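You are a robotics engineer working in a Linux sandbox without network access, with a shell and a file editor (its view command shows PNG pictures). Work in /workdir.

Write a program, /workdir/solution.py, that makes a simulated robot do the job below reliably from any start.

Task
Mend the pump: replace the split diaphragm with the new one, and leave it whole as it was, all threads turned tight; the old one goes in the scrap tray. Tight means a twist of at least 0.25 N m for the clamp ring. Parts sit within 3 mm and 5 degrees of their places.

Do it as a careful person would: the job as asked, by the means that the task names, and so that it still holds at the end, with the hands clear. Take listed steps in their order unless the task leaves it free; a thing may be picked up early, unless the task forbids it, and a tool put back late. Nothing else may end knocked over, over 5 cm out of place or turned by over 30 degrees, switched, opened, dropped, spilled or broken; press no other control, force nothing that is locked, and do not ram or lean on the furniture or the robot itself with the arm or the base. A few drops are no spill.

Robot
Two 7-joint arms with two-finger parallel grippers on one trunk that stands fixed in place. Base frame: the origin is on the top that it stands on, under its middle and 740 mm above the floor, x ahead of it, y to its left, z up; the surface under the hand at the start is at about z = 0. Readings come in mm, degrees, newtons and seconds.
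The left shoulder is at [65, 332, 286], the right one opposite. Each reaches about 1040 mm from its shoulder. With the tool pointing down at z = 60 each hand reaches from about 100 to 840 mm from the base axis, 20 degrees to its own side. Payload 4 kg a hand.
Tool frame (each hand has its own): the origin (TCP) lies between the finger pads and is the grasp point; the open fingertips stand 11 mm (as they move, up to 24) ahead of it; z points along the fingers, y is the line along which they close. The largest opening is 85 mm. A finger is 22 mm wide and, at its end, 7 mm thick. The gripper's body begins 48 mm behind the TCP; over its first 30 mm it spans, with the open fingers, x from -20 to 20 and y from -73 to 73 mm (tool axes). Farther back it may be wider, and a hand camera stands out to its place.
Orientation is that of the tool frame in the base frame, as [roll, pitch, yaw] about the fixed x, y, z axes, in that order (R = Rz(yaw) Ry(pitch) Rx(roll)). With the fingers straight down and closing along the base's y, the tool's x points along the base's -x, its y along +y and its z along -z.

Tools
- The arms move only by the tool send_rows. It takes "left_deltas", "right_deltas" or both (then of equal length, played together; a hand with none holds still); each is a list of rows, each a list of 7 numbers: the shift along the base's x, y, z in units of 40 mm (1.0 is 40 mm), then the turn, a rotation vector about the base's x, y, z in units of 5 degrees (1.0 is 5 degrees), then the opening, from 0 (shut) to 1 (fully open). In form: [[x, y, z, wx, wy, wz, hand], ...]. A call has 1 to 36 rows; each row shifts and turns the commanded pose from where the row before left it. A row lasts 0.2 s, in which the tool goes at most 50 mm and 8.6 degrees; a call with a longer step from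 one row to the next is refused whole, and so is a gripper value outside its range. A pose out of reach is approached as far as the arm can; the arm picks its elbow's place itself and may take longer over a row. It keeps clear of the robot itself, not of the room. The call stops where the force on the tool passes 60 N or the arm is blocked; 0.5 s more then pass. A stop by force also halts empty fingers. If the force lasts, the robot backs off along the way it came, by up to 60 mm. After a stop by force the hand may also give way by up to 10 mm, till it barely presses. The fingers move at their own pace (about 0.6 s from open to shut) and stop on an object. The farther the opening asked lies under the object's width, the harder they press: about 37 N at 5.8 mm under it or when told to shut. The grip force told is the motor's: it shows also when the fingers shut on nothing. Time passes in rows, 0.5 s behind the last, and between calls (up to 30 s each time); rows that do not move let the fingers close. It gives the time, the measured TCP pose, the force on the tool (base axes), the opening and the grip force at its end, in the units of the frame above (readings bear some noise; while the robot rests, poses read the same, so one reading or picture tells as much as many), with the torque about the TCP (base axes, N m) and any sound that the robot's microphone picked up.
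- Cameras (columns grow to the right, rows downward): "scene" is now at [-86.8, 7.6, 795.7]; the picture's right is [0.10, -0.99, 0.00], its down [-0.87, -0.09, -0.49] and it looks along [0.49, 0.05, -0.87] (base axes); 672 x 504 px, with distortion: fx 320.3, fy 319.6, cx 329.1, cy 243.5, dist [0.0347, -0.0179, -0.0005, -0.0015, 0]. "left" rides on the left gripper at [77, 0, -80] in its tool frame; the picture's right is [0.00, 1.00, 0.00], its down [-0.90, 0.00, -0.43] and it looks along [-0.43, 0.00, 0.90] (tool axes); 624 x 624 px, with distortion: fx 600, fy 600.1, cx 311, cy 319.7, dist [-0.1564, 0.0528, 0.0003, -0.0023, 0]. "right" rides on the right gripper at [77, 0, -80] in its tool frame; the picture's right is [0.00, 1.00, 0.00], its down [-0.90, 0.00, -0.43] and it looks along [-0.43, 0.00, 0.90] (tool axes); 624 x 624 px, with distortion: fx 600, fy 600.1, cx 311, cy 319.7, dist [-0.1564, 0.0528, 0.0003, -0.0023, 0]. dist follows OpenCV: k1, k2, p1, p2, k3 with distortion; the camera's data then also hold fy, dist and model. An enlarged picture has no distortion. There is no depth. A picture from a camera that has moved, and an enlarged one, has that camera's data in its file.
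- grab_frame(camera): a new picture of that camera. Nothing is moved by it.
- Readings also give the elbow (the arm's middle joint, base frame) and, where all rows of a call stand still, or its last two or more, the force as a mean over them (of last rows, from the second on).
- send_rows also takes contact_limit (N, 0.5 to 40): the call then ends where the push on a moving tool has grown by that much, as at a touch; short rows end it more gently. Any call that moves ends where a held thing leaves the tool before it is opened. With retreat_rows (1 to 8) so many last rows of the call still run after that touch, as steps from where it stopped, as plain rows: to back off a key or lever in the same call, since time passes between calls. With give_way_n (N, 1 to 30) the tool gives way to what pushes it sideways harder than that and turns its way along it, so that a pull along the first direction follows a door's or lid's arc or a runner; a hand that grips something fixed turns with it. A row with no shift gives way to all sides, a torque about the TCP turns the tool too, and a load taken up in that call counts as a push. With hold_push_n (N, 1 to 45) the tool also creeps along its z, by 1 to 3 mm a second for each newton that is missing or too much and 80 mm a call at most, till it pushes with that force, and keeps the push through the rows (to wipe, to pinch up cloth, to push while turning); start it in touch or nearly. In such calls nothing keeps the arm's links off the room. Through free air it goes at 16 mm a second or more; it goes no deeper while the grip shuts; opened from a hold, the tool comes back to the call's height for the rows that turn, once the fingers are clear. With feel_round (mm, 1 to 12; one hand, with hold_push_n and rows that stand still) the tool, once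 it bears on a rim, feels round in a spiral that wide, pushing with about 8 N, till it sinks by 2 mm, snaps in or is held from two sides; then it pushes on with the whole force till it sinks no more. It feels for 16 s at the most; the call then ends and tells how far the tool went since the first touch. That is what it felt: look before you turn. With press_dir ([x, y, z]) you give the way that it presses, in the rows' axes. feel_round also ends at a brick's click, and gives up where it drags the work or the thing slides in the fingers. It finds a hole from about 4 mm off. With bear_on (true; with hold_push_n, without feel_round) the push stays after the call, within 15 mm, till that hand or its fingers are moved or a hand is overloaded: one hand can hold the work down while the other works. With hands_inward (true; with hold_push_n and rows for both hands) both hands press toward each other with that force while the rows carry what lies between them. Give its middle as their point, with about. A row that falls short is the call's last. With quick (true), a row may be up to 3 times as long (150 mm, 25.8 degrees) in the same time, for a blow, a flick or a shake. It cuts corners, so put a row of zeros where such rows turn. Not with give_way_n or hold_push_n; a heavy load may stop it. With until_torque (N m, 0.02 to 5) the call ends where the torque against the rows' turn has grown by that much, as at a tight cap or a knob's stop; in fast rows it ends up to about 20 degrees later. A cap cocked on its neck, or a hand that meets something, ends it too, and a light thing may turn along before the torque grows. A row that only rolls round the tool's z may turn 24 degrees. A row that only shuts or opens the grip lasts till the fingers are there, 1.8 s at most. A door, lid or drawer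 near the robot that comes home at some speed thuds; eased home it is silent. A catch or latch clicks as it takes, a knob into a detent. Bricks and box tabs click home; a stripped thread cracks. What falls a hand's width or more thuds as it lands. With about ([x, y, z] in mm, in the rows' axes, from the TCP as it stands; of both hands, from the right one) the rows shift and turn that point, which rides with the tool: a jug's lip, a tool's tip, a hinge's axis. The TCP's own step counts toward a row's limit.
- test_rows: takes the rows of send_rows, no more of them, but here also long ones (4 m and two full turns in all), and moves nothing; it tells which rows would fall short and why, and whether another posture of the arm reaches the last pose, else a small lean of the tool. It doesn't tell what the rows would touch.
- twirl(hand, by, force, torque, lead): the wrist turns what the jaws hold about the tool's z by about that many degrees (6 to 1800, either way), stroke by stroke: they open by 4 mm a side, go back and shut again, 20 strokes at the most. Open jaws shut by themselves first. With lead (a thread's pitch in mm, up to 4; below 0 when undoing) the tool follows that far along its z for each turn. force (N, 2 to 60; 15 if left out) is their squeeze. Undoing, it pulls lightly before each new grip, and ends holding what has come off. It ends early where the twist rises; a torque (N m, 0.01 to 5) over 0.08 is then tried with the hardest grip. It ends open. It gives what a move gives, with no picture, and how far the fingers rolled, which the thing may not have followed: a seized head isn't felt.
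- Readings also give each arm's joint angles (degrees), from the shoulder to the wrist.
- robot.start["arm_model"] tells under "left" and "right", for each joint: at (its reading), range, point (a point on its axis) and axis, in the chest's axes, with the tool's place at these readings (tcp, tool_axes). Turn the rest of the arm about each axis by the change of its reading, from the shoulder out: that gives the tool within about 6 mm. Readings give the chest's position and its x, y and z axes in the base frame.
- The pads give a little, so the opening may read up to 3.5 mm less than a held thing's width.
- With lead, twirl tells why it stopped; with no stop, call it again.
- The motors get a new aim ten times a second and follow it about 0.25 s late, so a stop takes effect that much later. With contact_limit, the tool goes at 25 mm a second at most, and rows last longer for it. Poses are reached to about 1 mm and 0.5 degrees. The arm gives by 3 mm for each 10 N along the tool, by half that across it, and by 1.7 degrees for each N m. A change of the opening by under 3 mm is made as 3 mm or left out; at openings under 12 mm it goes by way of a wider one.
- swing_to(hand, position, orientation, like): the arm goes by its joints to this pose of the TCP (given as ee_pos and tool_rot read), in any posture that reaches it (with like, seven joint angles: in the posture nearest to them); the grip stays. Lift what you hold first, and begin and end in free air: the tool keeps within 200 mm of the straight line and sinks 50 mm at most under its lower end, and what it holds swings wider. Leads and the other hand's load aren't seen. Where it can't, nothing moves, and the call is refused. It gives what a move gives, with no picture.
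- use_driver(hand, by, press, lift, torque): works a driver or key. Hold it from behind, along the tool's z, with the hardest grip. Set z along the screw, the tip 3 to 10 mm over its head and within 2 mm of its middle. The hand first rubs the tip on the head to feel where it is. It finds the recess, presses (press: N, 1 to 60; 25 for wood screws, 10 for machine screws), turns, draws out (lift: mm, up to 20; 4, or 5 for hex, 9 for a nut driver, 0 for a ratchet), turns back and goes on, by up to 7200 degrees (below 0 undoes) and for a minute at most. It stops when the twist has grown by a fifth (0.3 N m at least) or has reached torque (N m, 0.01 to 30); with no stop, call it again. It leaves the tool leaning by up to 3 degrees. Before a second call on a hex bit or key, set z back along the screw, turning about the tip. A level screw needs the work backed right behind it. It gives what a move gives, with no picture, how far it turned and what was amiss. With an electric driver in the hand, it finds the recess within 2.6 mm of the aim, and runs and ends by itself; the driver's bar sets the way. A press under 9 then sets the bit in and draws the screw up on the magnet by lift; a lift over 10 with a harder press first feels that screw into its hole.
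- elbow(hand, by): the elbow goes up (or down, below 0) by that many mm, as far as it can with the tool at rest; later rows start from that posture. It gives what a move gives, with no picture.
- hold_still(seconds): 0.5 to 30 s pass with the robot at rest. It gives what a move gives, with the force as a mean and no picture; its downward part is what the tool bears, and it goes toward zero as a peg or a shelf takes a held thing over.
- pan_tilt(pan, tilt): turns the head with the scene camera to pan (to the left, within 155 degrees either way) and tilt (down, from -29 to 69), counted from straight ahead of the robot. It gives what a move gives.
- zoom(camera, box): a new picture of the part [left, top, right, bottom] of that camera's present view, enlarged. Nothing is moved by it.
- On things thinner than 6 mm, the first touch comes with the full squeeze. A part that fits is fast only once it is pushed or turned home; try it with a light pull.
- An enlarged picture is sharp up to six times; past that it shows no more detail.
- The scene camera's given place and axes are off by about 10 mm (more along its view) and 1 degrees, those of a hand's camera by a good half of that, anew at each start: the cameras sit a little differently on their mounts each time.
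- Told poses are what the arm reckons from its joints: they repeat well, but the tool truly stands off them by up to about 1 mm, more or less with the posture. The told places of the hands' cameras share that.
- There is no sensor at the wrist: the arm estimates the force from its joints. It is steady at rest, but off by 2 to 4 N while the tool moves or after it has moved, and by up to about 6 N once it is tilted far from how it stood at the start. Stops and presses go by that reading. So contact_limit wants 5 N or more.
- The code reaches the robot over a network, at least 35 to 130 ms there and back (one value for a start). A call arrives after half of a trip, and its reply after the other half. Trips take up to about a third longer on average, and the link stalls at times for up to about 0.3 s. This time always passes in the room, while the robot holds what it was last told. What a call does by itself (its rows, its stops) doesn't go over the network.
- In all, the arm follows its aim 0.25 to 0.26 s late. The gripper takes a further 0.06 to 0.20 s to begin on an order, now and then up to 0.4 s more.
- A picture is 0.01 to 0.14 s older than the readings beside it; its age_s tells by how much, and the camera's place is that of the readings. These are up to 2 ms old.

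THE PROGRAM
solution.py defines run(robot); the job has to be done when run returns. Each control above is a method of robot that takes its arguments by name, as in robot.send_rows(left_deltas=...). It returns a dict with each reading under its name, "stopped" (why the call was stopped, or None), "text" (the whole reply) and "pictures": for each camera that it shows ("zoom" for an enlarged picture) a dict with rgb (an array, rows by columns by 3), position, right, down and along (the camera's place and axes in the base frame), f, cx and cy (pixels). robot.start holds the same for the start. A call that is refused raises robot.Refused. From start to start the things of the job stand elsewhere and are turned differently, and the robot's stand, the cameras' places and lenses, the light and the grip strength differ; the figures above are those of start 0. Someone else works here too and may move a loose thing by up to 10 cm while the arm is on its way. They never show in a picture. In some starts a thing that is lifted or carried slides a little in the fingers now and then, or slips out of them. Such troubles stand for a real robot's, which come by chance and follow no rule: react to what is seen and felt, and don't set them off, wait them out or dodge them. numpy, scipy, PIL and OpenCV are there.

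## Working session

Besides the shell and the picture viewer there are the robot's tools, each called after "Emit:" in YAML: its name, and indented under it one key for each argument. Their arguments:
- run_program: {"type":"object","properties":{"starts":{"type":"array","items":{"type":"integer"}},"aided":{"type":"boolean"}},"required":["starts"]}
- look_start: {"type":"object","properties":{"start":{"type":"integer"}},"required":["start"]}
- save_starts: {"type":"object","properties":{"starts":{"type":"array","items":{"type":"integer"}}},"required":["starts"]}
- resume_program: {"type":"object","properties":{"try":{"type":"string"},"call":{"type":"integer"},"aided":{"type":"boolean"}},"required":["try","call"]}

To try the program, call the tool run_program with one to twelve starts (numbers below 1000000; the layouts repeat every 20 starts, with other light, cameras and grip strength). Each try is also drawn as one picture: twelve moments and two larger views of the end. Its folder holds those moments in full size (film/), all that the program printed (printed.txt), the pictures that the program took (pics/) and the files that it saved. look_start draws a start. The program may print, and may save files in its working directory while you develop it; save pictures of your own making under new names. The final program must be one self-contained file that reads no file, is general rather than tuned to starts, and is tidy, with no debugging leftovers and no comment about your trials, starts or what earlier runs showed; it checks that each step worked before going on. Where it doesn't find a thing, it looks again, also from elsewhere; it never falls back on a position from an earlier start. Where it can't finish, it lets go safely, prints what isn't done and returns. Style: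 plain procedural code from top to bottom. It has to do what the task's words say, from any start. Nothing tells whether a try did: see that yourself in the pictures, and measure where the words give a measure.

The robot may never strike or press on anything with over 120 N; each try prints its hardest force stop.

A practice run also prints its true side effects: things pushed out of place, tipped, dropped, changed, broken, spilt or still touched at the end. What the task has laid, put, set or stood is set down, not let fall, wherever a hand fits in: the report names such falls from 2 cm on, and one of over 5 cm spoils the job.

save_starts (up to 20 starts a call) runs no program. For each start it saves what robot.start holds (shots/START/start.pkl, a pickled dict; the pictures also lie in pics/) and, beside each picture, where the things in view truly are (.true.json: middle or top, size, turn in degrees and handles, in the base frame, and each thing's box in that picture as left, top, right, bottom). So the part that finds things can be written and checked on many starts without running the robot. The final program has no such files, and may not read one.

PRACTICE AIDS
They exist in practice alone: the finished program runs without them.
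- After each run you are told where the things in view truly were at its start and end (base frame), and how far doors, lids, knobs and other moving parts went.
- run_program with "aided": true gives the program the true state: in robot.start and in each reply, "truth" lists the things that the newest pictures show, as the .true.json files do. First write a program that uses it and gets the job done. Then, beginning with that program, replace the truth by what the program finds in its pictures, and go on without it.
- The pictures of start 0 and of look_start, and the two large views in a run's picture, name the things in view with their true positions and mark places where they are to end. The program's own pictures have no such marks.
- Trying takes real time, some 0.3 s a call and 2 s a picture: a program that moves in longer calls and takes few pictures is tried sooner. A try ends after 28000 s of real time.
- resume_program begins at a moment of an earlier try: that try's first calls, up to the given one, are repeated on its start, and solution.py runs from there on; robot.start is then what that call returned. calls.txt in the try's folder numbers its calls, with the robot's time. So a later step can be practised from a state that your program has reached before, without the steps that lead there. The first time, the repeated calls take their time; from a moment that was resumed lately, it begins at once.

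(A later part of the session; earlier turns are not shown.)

View /workdir/v/a.png

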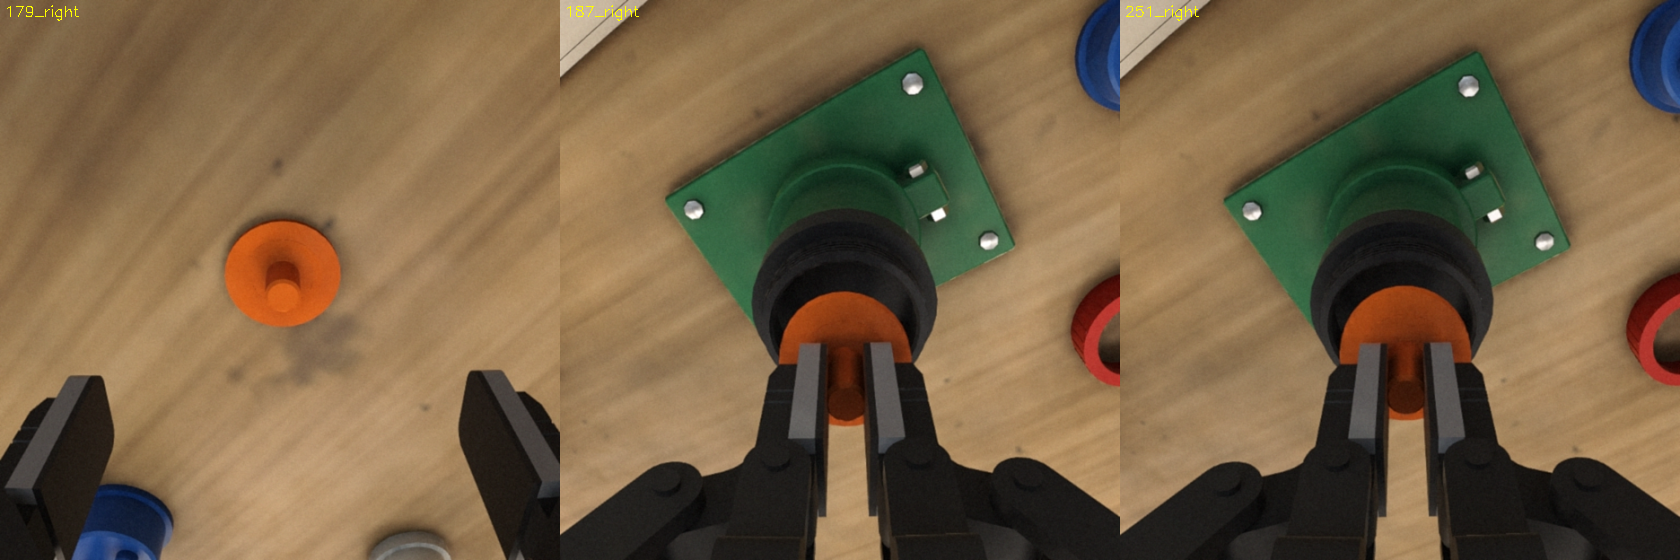

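```bash
cd /workdir; head -5 solution.py; ./build.sh f_job.py; cmp solution.py final_v1.py && echo restored; diff -r src src_v5 && echo src unchanged; cat src/e_survey.py
```

```text
import numpy as np
def run(robot):
    print(robot.start['text'][:1500])
    r = robot.grab_frame(camera='right')
    for t in r.get('truth') or []:
1586 ../solution.py
restored
src unchanged
# ---------------------------------------------------------------- getting ready

def map_bench(views):
    """Note where the bench is bare, the leaflet, and the wall behind it; with no leaflet, any edge may have a wall.

    A view without the pump may show so little wood that it takes the wall or the floor for it.
    """
    grid = np.stack(np.meshgrid(np.arange(-400, 1100, 10.0), np.arange(-1100, 1100, 10.0), [0.0], indexing='ij'), -1)[:, :, 0]
    with_pump = [view for view in views if sample(view, np.isfinite(view['light']), np.r_[world['pump'], 125])]
    bare = ndimage.binary_opening(np.any([sample(view, view['masks']['wood'], grid) for view in with_pump], 0))
    bare = ndimage.binary_closing(bare)
    labels, _ = ndimage.label(bare)
    bare = labels == np.bincount(labels[bare]).argmax()
    leaflet = find_leaflet(views)
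    normals = unit(np.arange(0, 360, 10) if leaflet is None else leaflet[2] + 90 + np.arange(-25, 26, 5))
    limits = (grid[bare][:, :2] @ normals).max(0) - 30
    if leaflet is not None:
        limits = np.maximum(limits, leaflet[:2] @ normals + LEAFLET_DEPTH)
    world.update(bench=grid[bare], margins=10 * ndimage.distance_transform_edt(bare)[bare], leaflet=leaflet, wall=(normals, limits))


def note_loose_things(views):
    """Note roughly where the tray and the new diaphragm are, from the first view that shows each."""
    for name in (TRAY, NEW):
        for foot, spin in [found for view in views for found in part_candidates(view, name)][:1]:
            parts[name] = dict(foot=foot, turn=about_z(spin))


def work_places():
    return np.array([world['pump']] * 3 + [part['foot'][:2] for part in parts.values()])


def choose_side():
    """The arm that has the work nearest to the middle of its reach."""
    def strain(side):
        spans = distance(work_places(), SHOULDERS[side])
        return np.sum(np.maximum(abs(spans - 440) - 130, 0) ** 2) + abs(spans[0] - 440)
    return min(SHOULDERS, key=strain)


def park(robot):
    """Draw the arm in, to where it is far from the work and from the wall."""
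    outward = 1 if arm['side'] == 'left' else -1
    twist = np.clip(arm['aim'][3] - bearing(arm['aim']), -135, 135)
    poses = np.array([[*(SHOULDERS[arm['side']][:2] + 270 * unit(outward * way)), 390, outward * way + twist, 0]
                      for way in range(-45, 46, 5)])
    apart = distance(poses[:, None], work_places()).min(1)
    rooms = [np.minimum(hand_room(level_route(arm['aim'], pose, 390)[1:], 85), 60) for pose in poses]
    scores = np.minimum(apart, 420) + [4 * room.min() + room[-1] for room in rooms] - 0.05 * distance(poses, arm['aim'])
    for pose in poses[np.argsort(-scores)]:
        if travel(robot, pose):
            break
    world['parked'] = np.linspace(SHOULDERS[arm['side']][:2], arm['aim'][:2], 4)


def pump_features(view, place):
    """Pixels of the plate's bolts and of the head's two barb holes, for a pump about there; or None.

    Once the pump is known it may be open, and the bolts have to do.
    """
    green = view['masks']['green']
    bolts = np.reshape([pixels.mean(0) for pixels in blobs(ndimage.binary_fill_holes(green) & ~green, 25)
                        if len(pixels) < 900], (-1, 2))
    bolts = bolts[abs(distance(on_level(view, bolts, BOLTS[0, 2]), place) - np.hypot(*BOLTS[0, :2])) < 20]
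    if 'yaw' in world:
        return dict(view=view, bolts=bolts) if len(bolts) > 1 else None
    head = evidence(view, HEAD, np.r_[place, HEAD_TOP - 16])
    holes = head['mark_pixels'] if head else []
    if len(holes) != 2 or abs(distance(*on_level(view, holes, HEAD_TOP)) - 21) > 4:
        return None
    return dict(view=view, bolts=bolts, holes=holes)


def solve_mount(sights):
    """The camera's mount error and the pump's place and yaw that explain all sights together, and what is left over."""
    def misfit(values, scale, rings):
        terms = [values[:6] * [0.03, 0.03, 0.03, 0.3, 0.3, 0.3]]
        place = np.r_[values[6:8], 0]
        bolts = about_z(values[8]).apply(BOLTS) + place
        for sight, ring in zip(sights, rings):
            view = mounted(sight['view'], values[:6])
            for bolt in on_level(view, sight['bolts'], BOLTS[0, 2]):
                terms.append(softened((bolt - bolts[distance(bolts, bolt).argmin()])[:2], scale))
            if 'holes' in sight:
                middle = on_level(view, sight['holes'], HEAD_TOP).mean(0)
                terms.append(softened((middle - place)[:2], scale) * (0.3 if ring else 1))
            if ring:
                gaps = outline_gaps(dict(ring, view=view), RING, place + [0, 0, RING_TIGHT_FOOT], about_z(0))
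                terms.append(0.3 * softened(gaps, scale / 2))
        return np.concatenate(terms)

    if 'yaw' in world:
        values = np.r_[np.zeros(6), world['pump'], world['yaw']]
    else:
        holes = on_level(sights[-1]['view'], sights[-1]['holes'], HEAD_TOP)
        values = np.r_[np.zeros(6), holes.mean(0)[:2], angle_of(holes[1] - holes[0])]
    no_rings = [None] * len(sights)
    for scale in (10, 2):
        values = least_squares(misfit, values, args=(scale, no_rings), ftol=1e-5).x
    foot = np.r_[values[6:8], RING_TIGHT_FOOT]
    rings = ['holes' in sight and evidence(mounted(sight['view'], values[:6]), RING, foot + [0, 0, 9]) for sight in sights]
    for ring in filter(None, rings):
        ring['outline'] = ring['outline'][outline_gaps(ring, RING, foot, about_z(0)) > -1.5]
    values = least_squares(misfit, values, args=(0.5, rings), ftol=1e-6).x
    return values, np.median(abs(misfit(values, 5, no_rings)[6:]))


def measure_pump(robot):
    """Look at the pump from all sides; this also calibrates the hand's camera. Returns the views."""
    way = -1 if arm['aim'][3] > bearing(arm['aim']) else 1
    sights, views = [], []
    for twist, ahead, aside, height in ((-135, -20, 0, 260), (-70, 0, 35, 215), (0, -35, -30, 250), (70, 15, -25, 205),
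                                        (135, -25, 30, 240), (90, 0, 0, 175), (-90, 0, 0, 175)):
        heading = bearing(world['pump']) + way * twist
        place = world['pump'] + ahead * unit(heading) + aside * unit(heading + 90)
        if not travel(robot, np.r_[place, height, heading, 0], least_height=0 if views else 310):
            continue
        views.append(look(robot))
        if not sights and 'yaw' not in world:
            near = [place for place in pump_candidates(views[-1:]) if distance(place, world['pump']) < 70]
            world['pump'] = near[0] if near else world['pump']
        sight = pump_features(views[-1], world['pump'])
        if sight:
            sights.append(sight)
        elif len(views) > 2 and not sights:
            return None
    if len(sights) < 4:
        return None
    values, error = solve_mount(sights)
    if error > 0.6:
        return None
    arm['mount'] = values[:6]
    world.update(pump=values[6:8], yaw=values[8])
    return [mounted(view, arm['mount']) for view in views]


def other_side(side):
    return 'left' if side == 'right' else 'right'


def swap_arms(robot):
    """Draw the working arm in and take the other one."""
    untwist_arm(robot)
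    park(robot)
    take_arm(other_side(arm['side']), arm['reply'])
    untwist_arm(robot)


def get_ready(robot):
    """Find the pump and what is round it, choose the arm, and measure the pump closely."""
    views = [make_view(robot.start['pictures'][camera]) for camera in ('scene', 'left', 'right')]
    reply = robot.start
    for pan in (None, 0, -45, 45):
        if pan is not None:
            reply = robot.pan_tilt(pan=pan, tilt=60)
            views += [look_around(robot, camera) for camera in ('scene', 'left', 'right')]
        places = pump_candidates(views)
        if not places:
            continue
        world['pump'] = places[0]
        world.pop('parked', None)
        map_bench(views)
        note_loose_things(views)
        take_arm(other_side(choose_side()), reply)
        swap_arms(robot)
        close_views = measure_pump(robot)
        if close_views:
            views += close_views
            map_bench(views)
            for twist in (-130, -45, 45, 130):
                if world['leaflet'] is None:
                    views += filter(None, [look_from(robot, view_pose(robot, world['pump'], 330, twist))])
                    map_bench(views)
            note_loose_things(views)
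            for name in (OLD, BLOCK, HEAD, RING):
                parts[name] = dict(foot=np.r_[world['pump'], PARTS[name]['seat']], turn=about_z(world['yaw']))
            parts[RING]['foot'][2] = RING_TIGHT_FOOT
            return
        views = []
    raise GiveUp('the pump was not found')
```

```bash
cd /workdir; cat > /tmp/e1.py <<'E'
import sys; sys.path.insert(0,'/workdir')
from ed import *
sub(D, '''def find_route(robot, goal, least_height=0):
    """A free route that the arm can follow: straight, else with the hand upright, else by way of the pump; or None.

    How near it may pass the robot's own body is left to the robot, if there is no wider way.
    """''', '''def find_route(robot, goal, least_height=0, cleared=()):
    """A free route that the arm can follow: straight, else with the hand upright, else by way of the pump; or None.

    cleared names things that the least height is known to clear. How near the route may pass
    the robot's own body is left to the robot, if there is no wider way.
    """''')
sub(D, "    for skip in ([], [SELF]):\n        options", "    for skip in (cleared, [*cleared, SELF]):\n        options")
sub(D, '''def travel(robot, goal, least_height=0):
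    """Go to the pose through free air, as low as is clear. Returns whether the hand got there, with its load."""
    route = find_route(robot, goal, least_height)''', '''def travel(robot, goal, **way):
    """Go to the pose through free air, as low as is clear. Returns whether the hand got there, with its load."""
    route = find_route(robot, goal, **way)''')
sub(F, "def set_down(robot, pose, level):", "def set_down(robot, pose, level, **way):")
sub(F, "    if not travel(robot, raised(pose, 20)):", "    if not travel(robot, raised(pose, 20), **way):")
sub(F, '''def lay_in_tray(robot):
    """Lay the load on the tray's floor. Returns whether it was laid there."""
    locate(robot, TRAY)
    if not arm['held']:
        return False
    tray = parts[TRAY]
''', '''def come_down_beside_tray(robot, goal):
    """Sink to the goal's height outside the tray, at a place with a level way from there to the goal."""
    def cost(pose):
        room = hand_room(np.linspace(pose, goal, 6), arm['gap'], [TRAY, SELF]).min()
        return distance(pose, arm['aim']) / 10 + 3 * max(12 - room, 0)

    poses = [np.r_[parts[TRAY]['foot'][:2] + BESIDE_TRAY * unit(way), goal[2:]] for way in range(0, 360, 10)]
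    pose = easiest(robot, poses, arm['gap'], [TRAY], cost, back=0, least_room=0)
    if pose is not None:
        travel(robot, pose)


def lay_in_tray(robot):
    """Bring the load in low over the tray's rim and lay it on the floor. Returns whether it was laid there."""
    tray = parts[TRAY]
''')
sub(F, "    return set_down(robot, pose, TRAY_FLOOR)\n", '''    over_rim = max(pose[2] - TRAY_FLOOR, finger_depth(pose[4])) + PARTS[TRAY]['height'] + 11
    if distance(arm['aim'], tray['foot']) > BESIDE_TRAY:
        come_down_beside_tray(robot, np.r_[pose[:2], over_rim, pose[3:]])
    return still_held() and set_down(robot, pose, TRAY_FLOOR, least_height=over_rim, cleared=[TRAY])
''')
sub(F, ", cost, back=0, least_room=0)", ", cost, back=0)")
sub(A, "TRAY_FLOOR = 4\n", "TRAY_FLOOR, BESIDE_TRAY = 4, 110\n")
sub(F, '''    for attempt in range(TRIES):
        locate(robot, OLD)
''', '''    for attempt in range(TRIES):
        locate(robot, TRAY)
        locate(robot, OLD)
''')
sub(F, '''    note_load(found['foot'], found['turn'])
    return found['outline'] > 0.6''', '''    if found['marks'] < 0.4:  # the outline alone tells little of the spin
        found['turn'] = found['turn'] * about_z(spin_of(turn) - spin_of(found['turn']))
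    note_load(found['foot'], found['turn'])
    return found['outline'] > 0.6''')
sub(Z, "_wrap('set_down', lambda r, rb, p, l:", "_wrap('come_down_beside_tray', lambda r, rb, g: f\"{arm['aim']} goal {g} tray {parts[TRAY]['foot']} pump {world['pump']}\")\n_wrap('find_route', lambda r, rb, g, **k: f\"tray route z {None if r is None else r[0][2]} least {k['least_height']:.1f} from {arm['aim']} load foot {load_pose()[0]}\" if k.get('cleared') else None)\n_wrap('set_down', lambda r, rb, p, l, **k:")
sub(Z, "find_route(robot, p, 110)", "find_route(robot, p, least_height=110)")
sub(Z, "travel(robot, pose, 110)", "travel(robot, pose, least_height=110)")
E
python3 /tmp/e1.py && ./build.sh f_job.py z_dev.py; grep -n "travel(\|find_route(\|set_down(\|locate(robot, TRAY" src/[a-f]_*.py | cut -c1-170; grep -n "arm\['held'\]" src/f_job.py | sed -n 1,12p | cut -c1-170
```

```text
1719 ../solution.py
src/d_move.py:217:def find_route(robot, goal, least_height=0, cleared=()):
src/d_move.py:241:def travel(robot, goal, **way):
src/d_move.py:243:    route = find_route(robot, goal, **way)
src/e_survey.py:51:        if travel(robot, pose):
src/e_survey.py:116:        if not travel(robot, np.r_[place, height, heading, 0], least_height=0 if views else 310):
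src/f_job.py:34:    return next((pose for pose in ranked[:20] if find_route(robot, pose) is not None), None)
src/f_job.py:121:    return look(robot) if pose is not None and travel(robot, pose) else None
src/f_job.py:243:    if np.linalg.norm(drawn_back(pose, 55) - arm['aim']) > 15 and not travel(robot, drawn_back(pose, 55)):
src/f_job.py:321:def set_down(robot, pose, level, **way):
src/f_job.py:326:    if not travel(robot, raised(pose, 20), **way):
src/f_job.py:366:            if pose is not None and (set_down(robot, pose, 0) or not arm['held']):
src/f_job.py:380:        travel(robot, pose)
src/f_job.py:396:    return still_held() and set_down(robot, pose, TRAY_FLOOR, least_height=over_rim, cleared=[TRAY])
src/f_job.py:414:    if not travel(robot, over(shape['entry'] + 14)):
src/f_job.py:484:    if not travel(robot, np.r_[start[:2], 180, start[3:]]) or follow(robot, [start], step=5, contact_limit=10):
src/f_job.py:557:        locate(robot, TRAY)
119:    if pose is not None and not arm['held'] and abs(reading('joint angles')[2]) > 55:
211:    if not arm['held'] and arm['opening'] < 85:
233:    arm['held'] = None
252:    arm['held'] = name
263:    name = arm['held']
269:    return arm['held'] is not None
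281:    return arm['held'] is not None
297:    name, turn = arm['held'], tool_turn([0, 0, 0, heading, lean])
305:    name = arm['held']
323:    name = arm['held']
356:    name = arm['held']
366:            if pose is not None and (set_down(robot, pose, 0) or not arm['held']):
```

```bash
cd /workdir; cat > /tmp/e2.py <<'E'
import sys; sys.path.insert(0,'/workdir')
from ed import *
sub(F, '''    """The view from the pose; None if the hand can't get there or loses its load on the way."""
    if pose is not None and not arm['held'] and abs(''', '''    """The view from the pose; None if the hand can't get there."""
    if pose is not None and abs(''')
sub(F, "    if not arm['held'] and arm['opening'] < 85:", "    if arm['opening'] < 85:")
sub(Z, "_DROP = {}\n", '''_DROP = {}
_lay = lay_in_tray
def lay_in_tray(robot):
    if not _DROP.get('shifted') and _DROP['rng'].random() < _PSHIFT:
        by = _DROP['rng'].uniform(35, 100) * unit(_DROP['rng'].uniform(-100, 100)); parts[TRAY]['foot'][:2] += by; print('[dev shift]', by)
    _DROP['shifted'] = True
    return _lay(robot)
''')
sub(Z, "_PDROP = 0;", "_PDROP = 0; _PSHIFT = 0;")
E
python3 /tmp/e2.py && ./build.sh f_job.py z_dev.py
```

```text
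1725 ../solution.py
```

Emit:
run_program:
  starts: [500,501,502,503,504,505,506,507,510,511,512,513]
  aided: true

```text
start 500: the program ran to its end; ended at 501 s after 309 calls; force stops 0; side effects: none; picture: runs/049_start500/film.png
truly, at the start (base frame, mm): new diaphragm middle [320.0, -156.0, 10.0], turned -177.0 degrees; pump head middle [320.0, 100.0, 123.0], turned -90.0 degrees; clamp ring middle [320.0, 100.0, 101.0], turned -90.0 degrees; scrap tray inside top [350.0, 370.0, 4.0], turned -90.0 degrees; pump leaflet middle [517.0, 11.0, 133.0], turned -106.0 degrees; scrap tray middle [350.0, 370.0, 13.0], turned -90.0 degrees
truly, at the end (base frame, mm): pump head middle [320.0, 101.0, 123.0], turned -90.0 degrees; clamp ring middle [320.0, 100.0, 101.0], turned 26.0 degrees; split diaphragm middle [349.0, 370.0, 14.0], turned -83.0 degrees; scrap tray inside top [350.0, 370.0, 4.0], turned -90.0 degrees; pump leaflet middle [517.0, 11.0, 133.0], turned -106.0 degrees; scrap tray middle [350.0, 370.0, 13.0], turned -90.0 degrees
The pump is mended; the clamp ring was tightened with 0.95 N m.
calls 309 pics 34 clock 500.9 real 706

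start 501: the program ran to its end; ended at 492 s after 288 calls; force stops 0; side effects: none; picture: runs/049_start501/film.png
truly, at the start (base frame, mm): new diaphragm middle [537.0, -424.0, 10.0], turned 16.0 degrees; pump head middle [403.0, -233.0, 123.0], turned -45.0 degrees; clamp ring middle [403.0, -233.0, 101.0], turned -45.0 degrees; scrap tray inside top [233.0, -21.0, 4.0], turned -45.0 degrees; pump leaflet middle [500.0, -30.0, 133.0], turned -40.0 degrees; scrap tray middle [233.0, -21.0, 13.0], turned -45.0 degrees
truly, at the end (base frame, mm): pump head middle [403.0, -234.0, 123.0], turned -45.0 degrees; clamp ring middle [403.0, -233.0, 101.0], turned 70.0 degrees; split diaphragm middle [234.0, -21.0, 14.0], turned -43.0 degrees; scrap tray inside top [233.0, -21.0, 4.0], turned -45.0 degrees; pump leaflet middle [500.0, -30.0, 133.0], turned -40.0 degrees; scrap tray middle [233.0, -21.0, 13.0], turned -45.0 degrees
The pump is mended; the clamp ring was tightened with 0.76 N m.
calls 288 pics 33 clock 492.1 real 691

start 502: the program ran to its end; ended at 457 s after 280 calls; force stops 0; side effects: none; picture: runs/049_start502/film.png
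truly, at the start (base frame, mm): new diaphragm middle [488.0, -369.0, 10.0], turned -27.0 degrees; pump head middle [332.0, -233.0, 123.0], turned -45.0 degrees; clamp ring middle [332.0, -233.0, 101.0], turned -45.0 degrees; scrap tray inside top [163.0, -21.0, 4.0], turned -45.0 degrees; pump leaflet middle [558.0, -123.0, 133.0], turned -43.0 degrees
truly, at the end (base frame, mm): pump head middle [333.0, -234.0, 123.0], turned -45.0 degrees; clamp ring middle [332.0, -233.0, 101.0], turned 75.0 degrees; split diaphragm middle [163.0, -21.0, 14.0], turned -32.0 degrees; scrap tray inside top [163.0, -21.0, 4.0], turned -45.0 degrees; pump leaflet middle [558.0, -123.0, 133.0], turned -43.0 degrees; scrap tray middle [163.0, -21.0, 13.0], turned -45.0 degrees
The pump is mended; the clamp ring was tightened with 0.70 N m.
calls 280 pics 33 clock 457.1 real 642

start 503: the program ran to its end; ended at 485 s after 286 calls; force stops 0; side effects: none; picture: runs/049_start503/film.png
truly, at the start (base frame, mm): new diaphragm middle [142.0, -170.0, 10.0], turned 120.0 degrees; pump head middle [270.0, -150.0, 123.0], turned -90.0 degrees; clamp ring middle [270.0, -150.0, 101.0], turned -90.0 degrees; scrap tray inside top [300.0, 120.0, 4.0], turned -90.0 degrees; pump leaflet middle [500.0, -229.0, 133.0], turned -98.0 degrees; scrap tray middle [300.0, 120.0, 13.0], turned -90.0 degrees
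truly, at the end (base frame, mm): pump head middle [270.0, -150.0, 123.0], turned -91.0 degrees; clamp ring middle [270.0, -150.0, 101.0], turned 22.0 degrees; split diaphragm middle [300.0, 119.0, 14.0], turned -72.0 degrees; scrap tray inside top [300.0, 120.0, 4.0], turned -90.0 degrees; pump leaflet middle [500.0, -229.0, 133.0], turned -98.0 degrees; scrap tray middle [300.0, 120.0, 13.0], turned -90.0 degrees
The pump is mended; the clamp ring was tightened with 0.90 N m.
calls 286 pics 34 clock 485.2 real 679

start 504: the program ran to its end; ended at 536 s after 350 calls; force stops 0; side effects: none; picture: runs/049_start504/film.png
truly, at the start (base frame, mm): pump head middle [220.0, -500.0, 123.0], turned -90.0 degrees; clamp ring middle [220.0, -500.0, 101.0], turned -90.0 degrees; scrap tray inside top [250.0, -230.0, 4.0], turned -90.0 degrees; pump leaflet middle [485.0, -569.0, 133.0], turned -93.0 degrees
truly, at the end (base frame, mm): pump head middle [220.0, -500.0, 123.0], turned -90.0 degrees; clamp ring middle [220.0, -500.0, 101.0], turned 19.0 degrees; split diaphragm middle [268.0, -226.0, 14.0], turned 37.0 degrees; scrap tray inside top [250.0, -229.0, 4.0], turned -90.0 degrees; pump leaflet middle [485.0, -569.0, 133.0], turned -93.0 degrees; scrap tray middle [250.0, -229.0, 13.0], turned -90.0 degrees; fuse block middle [275.0, 338.0, 9.0], turned -90.0 degrees
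The pump is mended; the clamp ring was tightened with 0.82 N m.
calls 350 pics 41 clock 536.2 real 723

start 505: the program ran to its end; ended at 458 s after 286 calls; force stops 0; side effects: none; picture: runs/049_start505/film.png
truly, at the start (base frame, mm): new diaphragm middle [389.0, -280.0, 10.0], turned -83.0 degrees; pump head middle [332.0, -163.0, 123.0], turned -45.0 degrees; clamp ring middle [332.0, -163.0, 101.0], turned -45.0 degrees; scrap tray inside top [163.0, 49.0, 4.0], turned -45.0 degrees; pump leaflet middle [595.0, -69.0, 133.0], turned -60.0 degrees
truly, at the end (base frame, mm): new diaphragm middle [333.0, -163.0, 98.0], turned -66.0 degrees; pump head middle [332.0, -163.0, 123.0], turned -46.0 degrees; clamp ring middle [332.0, -163.0, 101.0], turned 73.0 degrees; split diaphragm middle [163.0, 50.0, 14.0], turned -45.0 degrees; scrap tray inside top [163.0, 50.0, 4.0], turned -45.0 degrees; pump leaflet middle [595.0, -69.0, 133.0], turned -60.0 degrees; scrap tray middle [163.0, 50.0, 13.0], turned -45.0 degrees
The pump is mended; the clamp ring was tightened with 0.77 N m.
calls 286 pics 33 clock 458.5 real 644

start 506: the program ran to its end; ended at 484 s after 304 calls; force stops 0; side effects: none; picture: runs/049_start506/film.png
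truly, at the start (base frame, mm): new diaphragm middle [627.0, 426.0, 10.0], turned 64.0 degrees; pump head middle [481.0, 509.0, 123.0], turned 45.0 degrees; clamp ring middle [481.0, 509.0, 101.0], turned 45.0 degrees; scrap tray inside top [269.0, 339.0, 4.0], turned 45.0 degrees; pump leaflet middle [405.0, 689.0, 133.0], turned 48.0 degrees; scrap tray middle [269.0, 339.0, 13.0], turned 45.0 degrees
truly, at the end (base frame, mm): pump head middle [480.0, 509.0, 123.0], turned 43.0 degrees; clamp ring middle [481.0, 509.0, 101.0], turned 145.0 degrees; split diaphragm middle [269.0, 339.0, 14.0], turned 17.0 degrees; scrap tray inside top [269.0, 339.0, 4.0], turned 45.0 degrees; pump leaflet middle [405.0, 689.0, 133.0], turned 48.0 degrees; scrap tray middle [269.0, 339.0, 13.0], turned 45.0 degrees
The pump is mended; the clamp ring was tightened with 0.78 N m.
calls 304 pics 33 clock 483.8 real 719

start 507: the program ran to its end; ended at 482 s after 306 calls; force stops 0; side effects: none; picture: runs/049_start507/film.png
truly, at the start (base frame, mm): new diaphragm middle [398.0, -155.0, 10.0], turned -89.0 degrees; pump head middle [438.0, -269.0, 123.0], turned -45.0 degrees; clamp ring middle [438.0, -269.0, 101.0], turned -45.0 degrees; scrap tray inside top [269.0, -57.0, 4.0], turned -45.0 degrees; pump leaflet middle [619.0, -82.0, 133.0], turned -50.0 degrees; scrap tray middle [269.0, -57.0, 13.0], turned -45.0 degrees
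truly, at the end (base frame, mm): new diaphragm middle [438.0, -269.0, 98.0], turned -99.0 degrees; pump head middle [439.0, -269.0, 123.0], turned -45.0 degrees; clamp ring middle [438.0, -269.0, 101.0], turned 59.0 degrees; split diaphragm middle [268.0, -57.0, 14.0], turned -6.0 degrees; scrap tray inside top [269.0, -57.0, 4.0], turned -45.0 degrees; pump leaflet middle [619.0, -82.0, 133.0], turned -50.0 degrees; scrap tray middle [269.0, -57.0, 13.0], turned -45.0 degrees
The pump is mended; the clamp ring was tightened with 0.64 N m.
calls 306 pics 32 clock 482.3 real 726

start 510: the program ran to its end; ended at 482 s after 282 calls; force stops 0; side effects: none; picture: runs/049_start510/film.png
truly, at the start (base frame, mm): new diaphragm middle [240.0, -89.0, 10.0], turned 113.0 degrees; pump head middle [270.0, 50.0, 123.0], turned -90.0 degrees; clamp ring middle [270.0, 50.0, 101.0], turned -90.0 degrees; scrap tray inside top [300.0, 320.0, 4.0], turned -90.0 degrees; pump leaflet middle [498.0, 152.0, 133.0], turned -83.0 degrees; scrap tray middle [300.0, 320.0, 13.0], turned -90.0 degrees
truly, at the end (base frame, mm): pump head middle [270.0, 50.0, 123.0], turned -90.0 degrees; clamp ring middle [270.0, 50.0, 101.0], turned 21.0 degrees; split diaphragm middle [311.0, 295.0, 14.0], turned -84.0 degrees; scrap tray inside top [300.0, 320.0, 4.0], turned -90.0 degrees; pump leaflet middle [498.0, 152.0, 133.0], turned -83.0 degrees; scrap tray middle [300.0, 320.0, 13.0], turned -90.0 degrees
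The pump is mended; the clamp ring was tightened with 0.72 N m.
calls 282 pics 33 clock 482.1 real 664

start 511: the program ran to its end; ended at 458 s after 284 calls; force stops 0; side effects: none; picture: runs/049_start511/film.png
truly, at the start (base frame, mm): new diaphragm middle [286.0, -243.0, 10.0], turned 57.0 degrees; pump head middle [220.0, -100.0, 123.0], turned -90.0 degrees; clamp ring middle [220.0, -100.0, 101.0], turned -90.0 degrees; scrap tray inside top [250.0, 170.0, 4.0], turned -90.0 degrees; pump leaflet middle [471.0, 3.0, 133.0], turned -77.0 degrees
truly, at the end (base frame, mm): pump head middle [220.0, -100.0, 123.0], turned -90.0 degrees; clamp ring middle [220.0, -100.0, 101.0], turned 26.0 degrees; split diaphragm middle [262.0, 170.0, 14.0], turned -55.0 degrees; scrap tray inside top [250.0, 170.0, 4.0], turned -90.0 degrees; pump leaflet middle [471.0, 3.0, 133.0], turned -77.0 degrees; scrap tray middle [250.0, 170.0, 13.0], turned -90.0 degrees
The pump is mended; the clamp ring was tightened with 0.76 N m.
calls 284 pics 33 clock 457.6 real 657

start 512: the program ran to its end; ended at 449 s after 282 calls; force stops 0; side effects: none; picture: runs/049_start512/film.png
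truly, at the start (base frame, mm): new diaphragm middle [216.0, -127.0, 10.0], turned 44.0 degrees; pump head middle [220.0, 0.0, 123.0], turned -90.0 degrees; clamp ring middle [220.0, 0.0, 101.0], turned -90.0 degrees; scrap tray inside top [250.0, 270.0, 4.0], turned -90.0 degrees; pump leaflet middle [494.0, -37.0, 133.0], turned -93.0 degrees; scrap tray middle [250.0, 270.0, 13.0], turned -90.0 degrees
truly, at the end (base frame, mm): pump head middle [220.0, 0.0, 123.0], turned -90.0 degrees; clamp ring middle [220.0, 0.0, 101.0], turned -34.0 degrees; split diaphragm middle [250.0, 270.0, 14.0], turned -77.0 degrees; scrap tray inside top [250.0, 270.0, 4.0], turned -90.0 degrees; pump leaflet middle [494.0, -37.0, 133.0], turned -93.0 degrees; scrap tray middle [250.0, 270.0, 13.0], turned -90.0 degrees
The pump is mended; the clamp ring was tightened with 0.71 N m.
calls 282 pics 32 clock 449.1 real 640

start 513: the program ran to its end; ended at 466 s after 287 calls; force stops 0; side effects: none; picture: runs/049_start513/film.png
truly, at the start (base frame, mm): new diaphragm middle [370.0, -355.0, 10.0], turned 75.0 degrees; pump head middle [368.0, -198.0, 123.0], turned -45.0 degrees; clamp ring middle [368.0, -198.0, 101.0], turned -45.0 degrees; scrap tray inside top [198.0, 14.0, 4.0], turned -45.0 degrees; pump leaflet middle [534.0, -135.0, 133.0], turned -45.0 degrees
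truly, at the end (base frame, mm): pump head middle [367.0, -198.0, 123.0], turned -46.0 degrees; clamp ring middle [368.0, -198.0, 101.0], turned 63.0 degrees; split diaphragm middle [198.0, 14.0, 14.0], turned -6.0 degrees; scrap tray inside top [198.0, 14.0, 4.0], turned -45.0 degrees; pump leaflet middle [534.0, -135.0, 133.0], turned -45.0 degrees; scrap tray middle [198.0, 14.0, 13.0], turned -45.0 degrees
The pump is mended; the clamp ring was tightened with 0.79 N m.
calls 287 pics 33 clock 466.4 real 679
```

```bash
cd /workdir; for d in runs/049_start*; do echo "== $d"; grep -E "come_down|tray route|locate scrap|check_load pump head" $d/dev.txt | sed -E 's/ +/ /g' | cut -c1-200; done; ./rep2.sh runs/049_start*
```

```text
== runs/049_start500
[117|13] locate scrap tray [349.2 369.9 0. ] tilt 0 fit 0.97 m0.0 | err [-0.8 -0.1 0. ] spin 1.1 T tilt 0 z 0.0 yaw -90.0
[130|14] come_down_beside_tray [311.6 266.5 69.2 -37.4 0.2] goal [348.4 370.5 69.2 -37.4 0.2] tray [349.2 369.9 0. ] pump [318.9 100.5]
[131|14] find_route tray route z 69.2 least 69.2 from [311.6 266.5 69.2 -37.4 0.2] load foot [312.2 266.7 36.2]
[140|15] locate scrap tray [349.3 370.2 0. ] tilt 0 fit 0.98 m0.0 | err [-0.7 0.2 0. ] spin 0.2 T tilt 0 z 0.0 yaw -90.0
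[216|26] check_load pump head True [ 0.9 0.4 28.5] tilt 0.2 fits [(1.0, 1.0, 0.2), (1.0, 1.0, 0.8)] [ 0.5 -0.1 1.2] | err [-0.3 -0.1 0.5] spin -0.4 T tilt 0 z 129.0 yaw -90.0
== runs/049_start501
[119|13] locate scrap tray [233.6 -20.5 0. ] tilt 0 fit 0.97 m0.0 | err [0.6 0.5 0. ] spin -0.2 T tilt 0 z 0.0 yaw -45.0
[132|14] come_down_beside_tray [328.9 -75.5 68.5 16.6 -0.1] goal [234. -20.4 68.5 16.6 -0.1] tray [233.6 -20.5 0. ] pump [ 403.1 -233.3]
[133|14] find_route tray route z 68.5 least 68.5 from [328.9 -75.5 68.5 16.6 -0.1] load foot [328.1 -75.1 36.4]
[142|15] locate scrap tray [233.2 -20.3 0. ] tilt 0 fit 0.96 m0.0 | err [0.2 0.7 0. ] spin -0.3 T tilt 0 z 0.0 yaw -45.0
[213|25] check_load pump head True [ 0.4 -0.2 28.9] tilt 0.5 fits [(0.99, 0.0, 0.5), (0.99, 0.0, 1.7)] [0.2 0.2 0.9] | err [-0. 0.1 0.3] spin 0.1 T tilt 0 z 129.0 yaw -45.0
== runs/049_start502
[115|13] locate scrap tray [162.7 -21. 0. ] tilt 0 fit 0.91 m0.0 | err [-0.3 0. 0. ] spin -0.4 T tilt 0 z 0.0 yaw -45.0
[128|14] come_down_beside_tray [ 233.4 -105.3 69.2 27.6 0. ] goal [163. -20.8 69.2 27.6 0. ] tray [162.7 -21. 0. ] pump [ 332.5 -233.3]
[129|14] find_route tray route z 69.2 least 69.2 from [ 233.4 -105.3 69.2 27.6 0. ] load foot [ 233. -104.9 36.7]
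[138|15] locate scrap tray [163.6 -20.7 0. ] tilt 0 fit 0.93 m0.0 | err [0.6 0.3 0. ] spin -0.3 T tilt 0 z 0.0 yaw -45.0
[200|25] check_load pump head True [ 1. -0. 27.8] tilt 0.8 fits [(0.99, 1.0, 0.8), (1.0, 1.0, 0.6)] [0.3 0.2 1.1] | err [-0. -0.1 0.6] spin 0.0 T tilt 0 z 128.0 yaw -45.0
== runs/049_start503
[123|14] locate scrap tray [300.8 118.4 0. ] tilt 0 fit 0.99 m0.0 | err [ 0.8 -1.6 0. ] spin 0.2 T tilt 0 z 0.0 yaw -90.0
[136|15] come_down_beside_tray [205.5 63.4 69.3 -42.2 0. ] goal [300.5 118.7 69.3 -42.2 0. ] tray [300.8 118.4 0. ] pump [ 271. -151.1]
[137|15] find_route tray route z 69.3 least 69.3 from [205.5 63.4 69.3 -42.2 0. ] load foot [205.8 62.9 37. ]
[146|16] locate scrap tray [301.1 118.4 0. ] tilt 0 fit 0.98 m0.0 | err [ 1.1 -1.6 0. ] spin 0.3 T tilt 0 z 0.0 yaw -90.0
[208|26] check_load pump head True [ 0.5 -0.1 28.3] tilt 0.3 fits [(0.99, 1.0, 0.3), (0.99, 1.0, 0.2)] [ 0. -0.3 0.5] | err [ 0.7 -1.5 -0. ] spin 0.4 T tilt 0 z 129.0 yaw -90.0
== runs/049_start504
[117|13] locate scrap tray [ 250.6 -230.1 0. ] tilt 0 fit 0.94 m0.0 | err [ 0.6 -0.1 0. ] spin -0.6 T tilt 0 z 0.0 yaw -90.0
[130|14] come_down_beside_tray [ 268. -343.7 170. 26.4 8. ] goal [ 253.5 -228.4 71.8 28.8 8.3] tray [ 250.6 -230.1 0. ] pump [ 219.7 -500.3]
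[135|15] locate scrap tray [ 250.8 -230. 0. ] tilt 0 fit 0.96 m0.0 | err [ 0.8 -0. 0. ] spin -1.4 T tilt 0 z 0.0 yaw -90.0
[171|21] locate scrap tray [ 249.8 -229.1 0. ] tilt 0 fit 0.94 m0.0 | err [-0.2 -0.1 0. ] spin 0.4 T tilt 0 z 0.0 yaw -90.0
[188|23] find_route tray route z 80.0 least 77.7 from [ 237.5 -334.1 52. -64. 30. ] load foot [ 234.1 -327.3 20.2]
[197|24] locate scrap tray [ 250. -229.4 0. ] tilt 0 fit 0.94 m0.0 | err [ 0. -0.4 0. ] spin -0.5 T tilt 0 z 0.0 yaw -90.0
[264|33] check_load pump head True [ 0.5 -0.6 28.4] tilt 0.5 fits [(1.0, 1.0, 0.5), (1.0, 1.0, 0.2)] [ 0.3 -0. 0.8] | err [-0. 0.6 0.8] spin -0.3 T tilt 0 z 128.0 yaw -90.0
== runs/049_start505
[119|13] locate scrap tray [162.9 49.5 0. ] tilt 0 fit 0.99 m0.0 | err [-0.1 0.5 0. ] spin 0.4 T tilt 0 z 0.0 yaw -45.0
[132|14] come_down_beside_tray [258.2 -5.5 69.2 30.6 0. ] goal [162.9 49.5 69.2 30.6 0. ] tray [162.9 49.5 0. ] pump [ 332.1 -162.9]
[133|14] find_route tray route z 69.2 least 69.2 from [258.2 -5.5 69.2 30.6 0. ] load foot [258.3 -5.5 37.1]
[142|15] locate scrap tray [163.6 50.1 0. ] tilt 0 fit 0.96 m0.0 | err [0.6 0.1 0. ] spin 1.0 T tilt 0 z 0.0 yaw -45.0
[205|25] check_load pump head True [ 0. -0.2 28.3] tilt 0.5 fits [(1.0, 0.5, 0.5), (1.0, 0.5, 0.9)] [0.5 0.3 1. ] | err [-0.1 0.1 -0.2] spin 0.8 T tilt 0 z 128.0 yaw -45.0
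== runs/049_start506
[117|13] locate scrap tray [268.6 338.9 0. ] tilt 0 fit 0.97 m0.0 | err [-0.4 -0.1 0. ] spin 0.0 T tilt 0 z 0.0 yaw 45.0
[130|14] come_down_beside_tray [352.8 409.6 71.5 2. 7.7] goal [272.1 339.1 71.5 2. 7.7] tray [268.6 338.9 0. ] pump [480.1 508.8]
[131|14] find_route tray route z 71.54652363924689 least 71.5 from [352.8 409.6 71.5 2. 7.7] load foot [348.3 409.1 39.7]
[140|15] locate scrap tray [268.8 339.3 0. ] tilt 0 fit 0.92 m0.0 | err [-0.2 0.3 0. ] spin 0.4 T tilt 0 z 0.0 yaw 45.0
[214|25] check_load pump head True [-0.2 0.3 28.8] tilt 0.4 fits [(1.0, 1.0, 0.4), (1.0, 1.0, 0.4)] [ 0.3 -0.3 1. ] | err [-0.6 -0.5 0.1] spin -0.5 T tilt 0 z 129.0 yaw 46.0
== runs/049_start507
[117|13] locate scrap tray [269.9 -55.7 -0. ] tilt 0 fit 0.88 m0.0 | err [ 0.9 1.3 -0. ] spin -0.5 T tilt 0 z 0.0 yaw -45.0
[130|14] come_down_beside_tray [ 340.6 -140. 68.5 53.4 0.2] goal [269.9 -55.7 68.5 53.4 0.2] tray [269.9 -55.7 -0. ] pump [ 440.6 -269.5]
[131|14] find_route tray route z 68.50032149344071 least 68.5 from [ 340.6 -140. 68.5 53.4 0.2] load foot [ 340. -140.3 35.9]
[140|15] locate scrap tray [269.7 -55.3 0. ] tilt 0 fit 0.96 m0.0 | err [0.7 1.7 0. ] spin -0.3 T tilt 0 z 0.0 yaw -45.0
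[210|24] check_load pump head True [ 1.4 0.4 28.1] tilt 0.4 fits [(1.0, 1.0, 0.4), (1.0, 1.0, 0.5)] [0.2 0.2 0.9] | err [ 1.4 -0.7 0.3] spin -0.1 T tilt 0 z 129.0 yaw -45.0
== runs/049_start510
[119|13] locate scrap tray [299.7 320.1 0. ] tilt 0 fit 0.99 m0.0 | err [-0.3 0.1 0. ] spin -0.1 T tilt 0 z 0.0 yaw -90.0
[132|14] come_down_beside_tray [280.6 211.7 68.9 -53.5 0.2] goal [311.4 295.4 68.9 -53.5 0.2] tray [299.7 320.1 0. ] pump [270. 50.2]
[133|14] find_route tray route z 68.9 least 68.9 from [280.6 211.7 68.9 -53.5 0.2] load foot [280. 211.4 36.9]
[142|15] locate scrap tray [300.3 319.7 0. ] tilt 0 fit 0.89 m0.0 | err [ 0.3 -0.3 0. ] spin 0.3 T tilt 0 z 0.0 yaw -90.0
[204|25] check_load pump head True [ 0.6 0. 28.6] tilt 1.1 fits [(0.89, 1.0, 1.1), (0.99, 1.0, 1.3)] [ 0.6 -0.1 1.8] | err [-0.8 0.4 -0.6] spin -0.1 T tilt 1 z 129.0 yaw -90.0
== runs/049_start511
[117|13] locate scrap tray [251.1 170. -0. ] tilt 0 fit 0.97 m0.0 | err [ 1.1 0. -0. ] spin 0.2 T tilt 0 z 0.0 yaw -90.0
[130|14] come_down_beside_tray [306.1 74.7 69. -39.3 -0.1] goal [262.9 170.2 69. -39.3 -0.1] tray [251.1 170. -0. ] pump [ 221.5 -100.6]
[131|14] find_route tray route z 69.0 least 69.0 from [306.1 74.7 69. -39.3 -0.1] load foot [306. 74.3 36.3]
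[140|15] locate scrap tray [251.7 169.2 -0. ] tilt 0 fit 0.95 m0.0 | err [ 1.7 -0.8 -0. ] spin 0.7 T tilt 0 z 0.0 yaw -90.0
[208|25] check_load pump head True [ 1.5 0. 28. ] tilt 0.5 fits [(1.0, 1.0, 0.5), (1.0, 1.0, 0.6)] [0.4 0.1 0.8] | err [1.7 0.3 0.1] spin 0.2 T tilt 0 z 129.0 yaw -90.0
== runs/049_start512
[117|13] locate scrap tray [250. 269.7 0. ] tilt 0 fit 0.96 m0.0 | err [ 0. -0.3 0. ] spin 0.0 T tilt 0 z 0.0 yaw -90.0
[130|14] come_down_beside_tray [287.6 166.3 69.1 72.9 -0.1] goal [250. 269.6 69.1 72.9 -0.1] tray [250. 269.7 0. ] pump [220.4 -0.2]
[131|14] find_route tray route z 69.10000517403 least 69.1 from [287.6 166.3 69.1 72.9 -0.1] load foot [287.3 166.5 36.2]
[140|15] locate scrap tray [250.2 269.5 0. ] tilt 0 fit 0.94 m0.0 | err [ 0.2 -0.5 0. ] spin 0.0 T tilt 0 z 0.0 yaw -90.0
[198|24] check_load pump head True [ 0.5 0.2 28.2] tilt 0.5 fits [(0.98, 1.0, 0.5), (0.97, 1.0, 1.1)] [ 0.4 -0. 1.3] | err [0.5 0.2 0.6] spin -0.6 T tilt 0 z 128.0 yaw -90.0
== runs/049_start513
[119|13] locate scrap tray [197.5 14.4 0. ] tilt 0 fit 0.88 m0.0 | err [-0.5 0.4 0. ] spin -0.7 T tilt 0 z 0.0 yaw -45.0
[132|14] come_down_beside_tray [268.2 -69.9 69. 69.1 -0.1] goal [197.6 14.5 69. 69.1 -0.1] tray [197.5 14.4 0. ] pump [ 367.6 -198.1]
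[133|14] find_route tray route z 69.00000000000001 least 69.0 from [268.2 -69.9 69. 69.1 -0.1] load foot [267.7 -70. 37. ]
[142|15] locate scrap tray [198.2 15. 0. ] tilt 0 fit 0.94 m0.0 | err [0.2 1. 0. ] spin 0.2 T tilt 0 z 0.0 yaw -45.0
[204|25] check_load pump head True [ 0.3 0.1 28.3] tilt 1.1 fits [(1.0, 1.0, 1.1), (1.0, 1.0, 0.3)] [0.4 0.4 1.4] | err [ 0.4 0.4 -0.6] spin 0.4 T tilt 0 z 129.0 yaw -52.0
== runs/049_start500
[25|6] solve_mount n=6 bolts=[4, 2, 3, 3, 3, 3] [ 3.47 -0.47 -11.16 -0.02 -0.39 0.25 318.89 100.47 89.92] err 0.17 truth [320.0, 100.0, 123.0] -90.0
[152|17] close_on False 12 gap 0.0 25.9
[154|17] grasp new diaphragm False aim [ 319.5 -155.6 87. -59.6 0. ] gap 18.8 0.1
== runs/049_start501
[25|6] solve_mount n=7 bolts=[4, 3, 2, 4, 3, 3, 3] [ -1.16 -3.05 9.64 -0.04 -0.27 0.2 403.09 -233.34 134.92] err 0.15 truth [403.0, -233.0, 123.0] -45
== runs/049_start502
[23|6] solve_mount n=7 bolts=[3, 2, 2, 3, 2, 3, 3] [ 5.55 4.8 4.04 -0.11 0.27 0.22 332.52 -233.34 134.9 ] err 0.08 truth [332.0, -233.0, 123.0] -45.0
== runs/049_start503
[25|6] solve_mount n=5 bolts=[3, 3, 5, 3, 3] [ -4.8 1.37 -3.51 -0.24 0.29 -0.4 271.03 -151.1 90.03] err 0.10 truth [270.0, -150.0, 123.0] -90.0
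== runs/049_start504
[25|6] solve_mount n=7 bolts=[4, 2, 2, 3, 3, 3, 3] [ 2.91 4.44 -0.83 -0.27 -0.33 0.93 219.72 -500.29 89.48] err 0.14 truth [220.0, -500.0, 123.0] -90.
 !stop 130 stopped in row 17 (right hand): the held thing left the tool
[130|14] travel False [ 269.7 -338.4 71.8 28.8 8.3] from [ 268. -343.7 170. 26.4 8. ]
[155|20] locate split diaphragm [ 264.6 -312.2 17. ] tilt 133 fit 0.62 m0.0 | err [-0.1 -1.4 -0.8] T tilt 134 z -16.0
 !stop 165 stopped in row 10 (right hand): the held thing left the tool
[165|20] travel False [ 141.6 -813.7 41.5 11.2 -60. ] from [ 248.5 -389.7 155. -76.4 19. ]
[165|20] set_down False pose [ 141.6 -813.7 21.5 11.2 -60. ]
== runs/049_start505
[25|6] solve_mount n=5 bolts=[3, 3, 3, 2, 2] [ 1.24 -4.85 -1.57 -0.37 0.39 -0.59 332.12 -162.9 135.47] err 0.09 truth [332.0, -163.0, 123.0] -45.0
== runs/049_start506
[23|6] solve_mount n=7 bolts=[3, 3, 3, 3, 3, 3, 3] [ -6.66 1.66 -8.59 0.31 -0.05 -0.3 480.1 508.79 -134.82] err 0.11 truth [481.0, 509.0, 123.0] 45.0
== runs/049_start507
[25|6] solve_mount n=6 bolts=[3, 3, 4, 5, 5, 3] [ 1.52 2.55 8.64 -0.28 0.69 -0.05 440.61 -269.55 -45.22] err 0.21 truth [438.0, -269.0, 123.0] -45.0
== runs/049_start510
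[25|6] solve_mount n=6 bolts=[3, 2, 4, 3, 3, 3] [ 3.94 -3.53 -1.78 0.58 -0.02 0.17 269.98 50.25 89.82] err 0.09 truth [270.0, 50.0, 123.0] -90.0
== runs/049_start511
[25|6] solve_mount n=6 bolts=[3, 3, 4, 2, 3, 3] [ -2.89 -3.96 -9.13 0.16 0.35 0.07 221.45 -100.61 90.31] err 0.08 truth [220.0, -100.0, 123.0] -90.0
== runs/049_start512
[23|6] solve_mount n=7 bolts=[3, 3, 2, 6, 4, 6, 3] [ -2.53 -1.64 2.08 -0.34 -0.23 0.04 220.36 -0.17 -90. ] err 0.11 truth [220.0, 0.0, 123.0] -90.0
== runs/049_start513
[25|6] solve_mount n=5 bolts=[3, 3, 4, 3, 3] [ -1.51 -2.15 -4.18 -0.1 -0.26 0.15 367.55 -198.05 135.1 ] err 0.14 truth [368.0, -198.0, 123.0] -45.0
```

```bash
cd /workdir; sed -i 's/_PSHIFT = 0;/_PSHIFT = 1;/' src/z_dev.py && ./build.sh f_job.py z_dev.py; sed -i 's/_PSHIFT = 1;/_PSHIFT = 0;/' src/z_dev.py
```

```text
1725 ../solution.py
```

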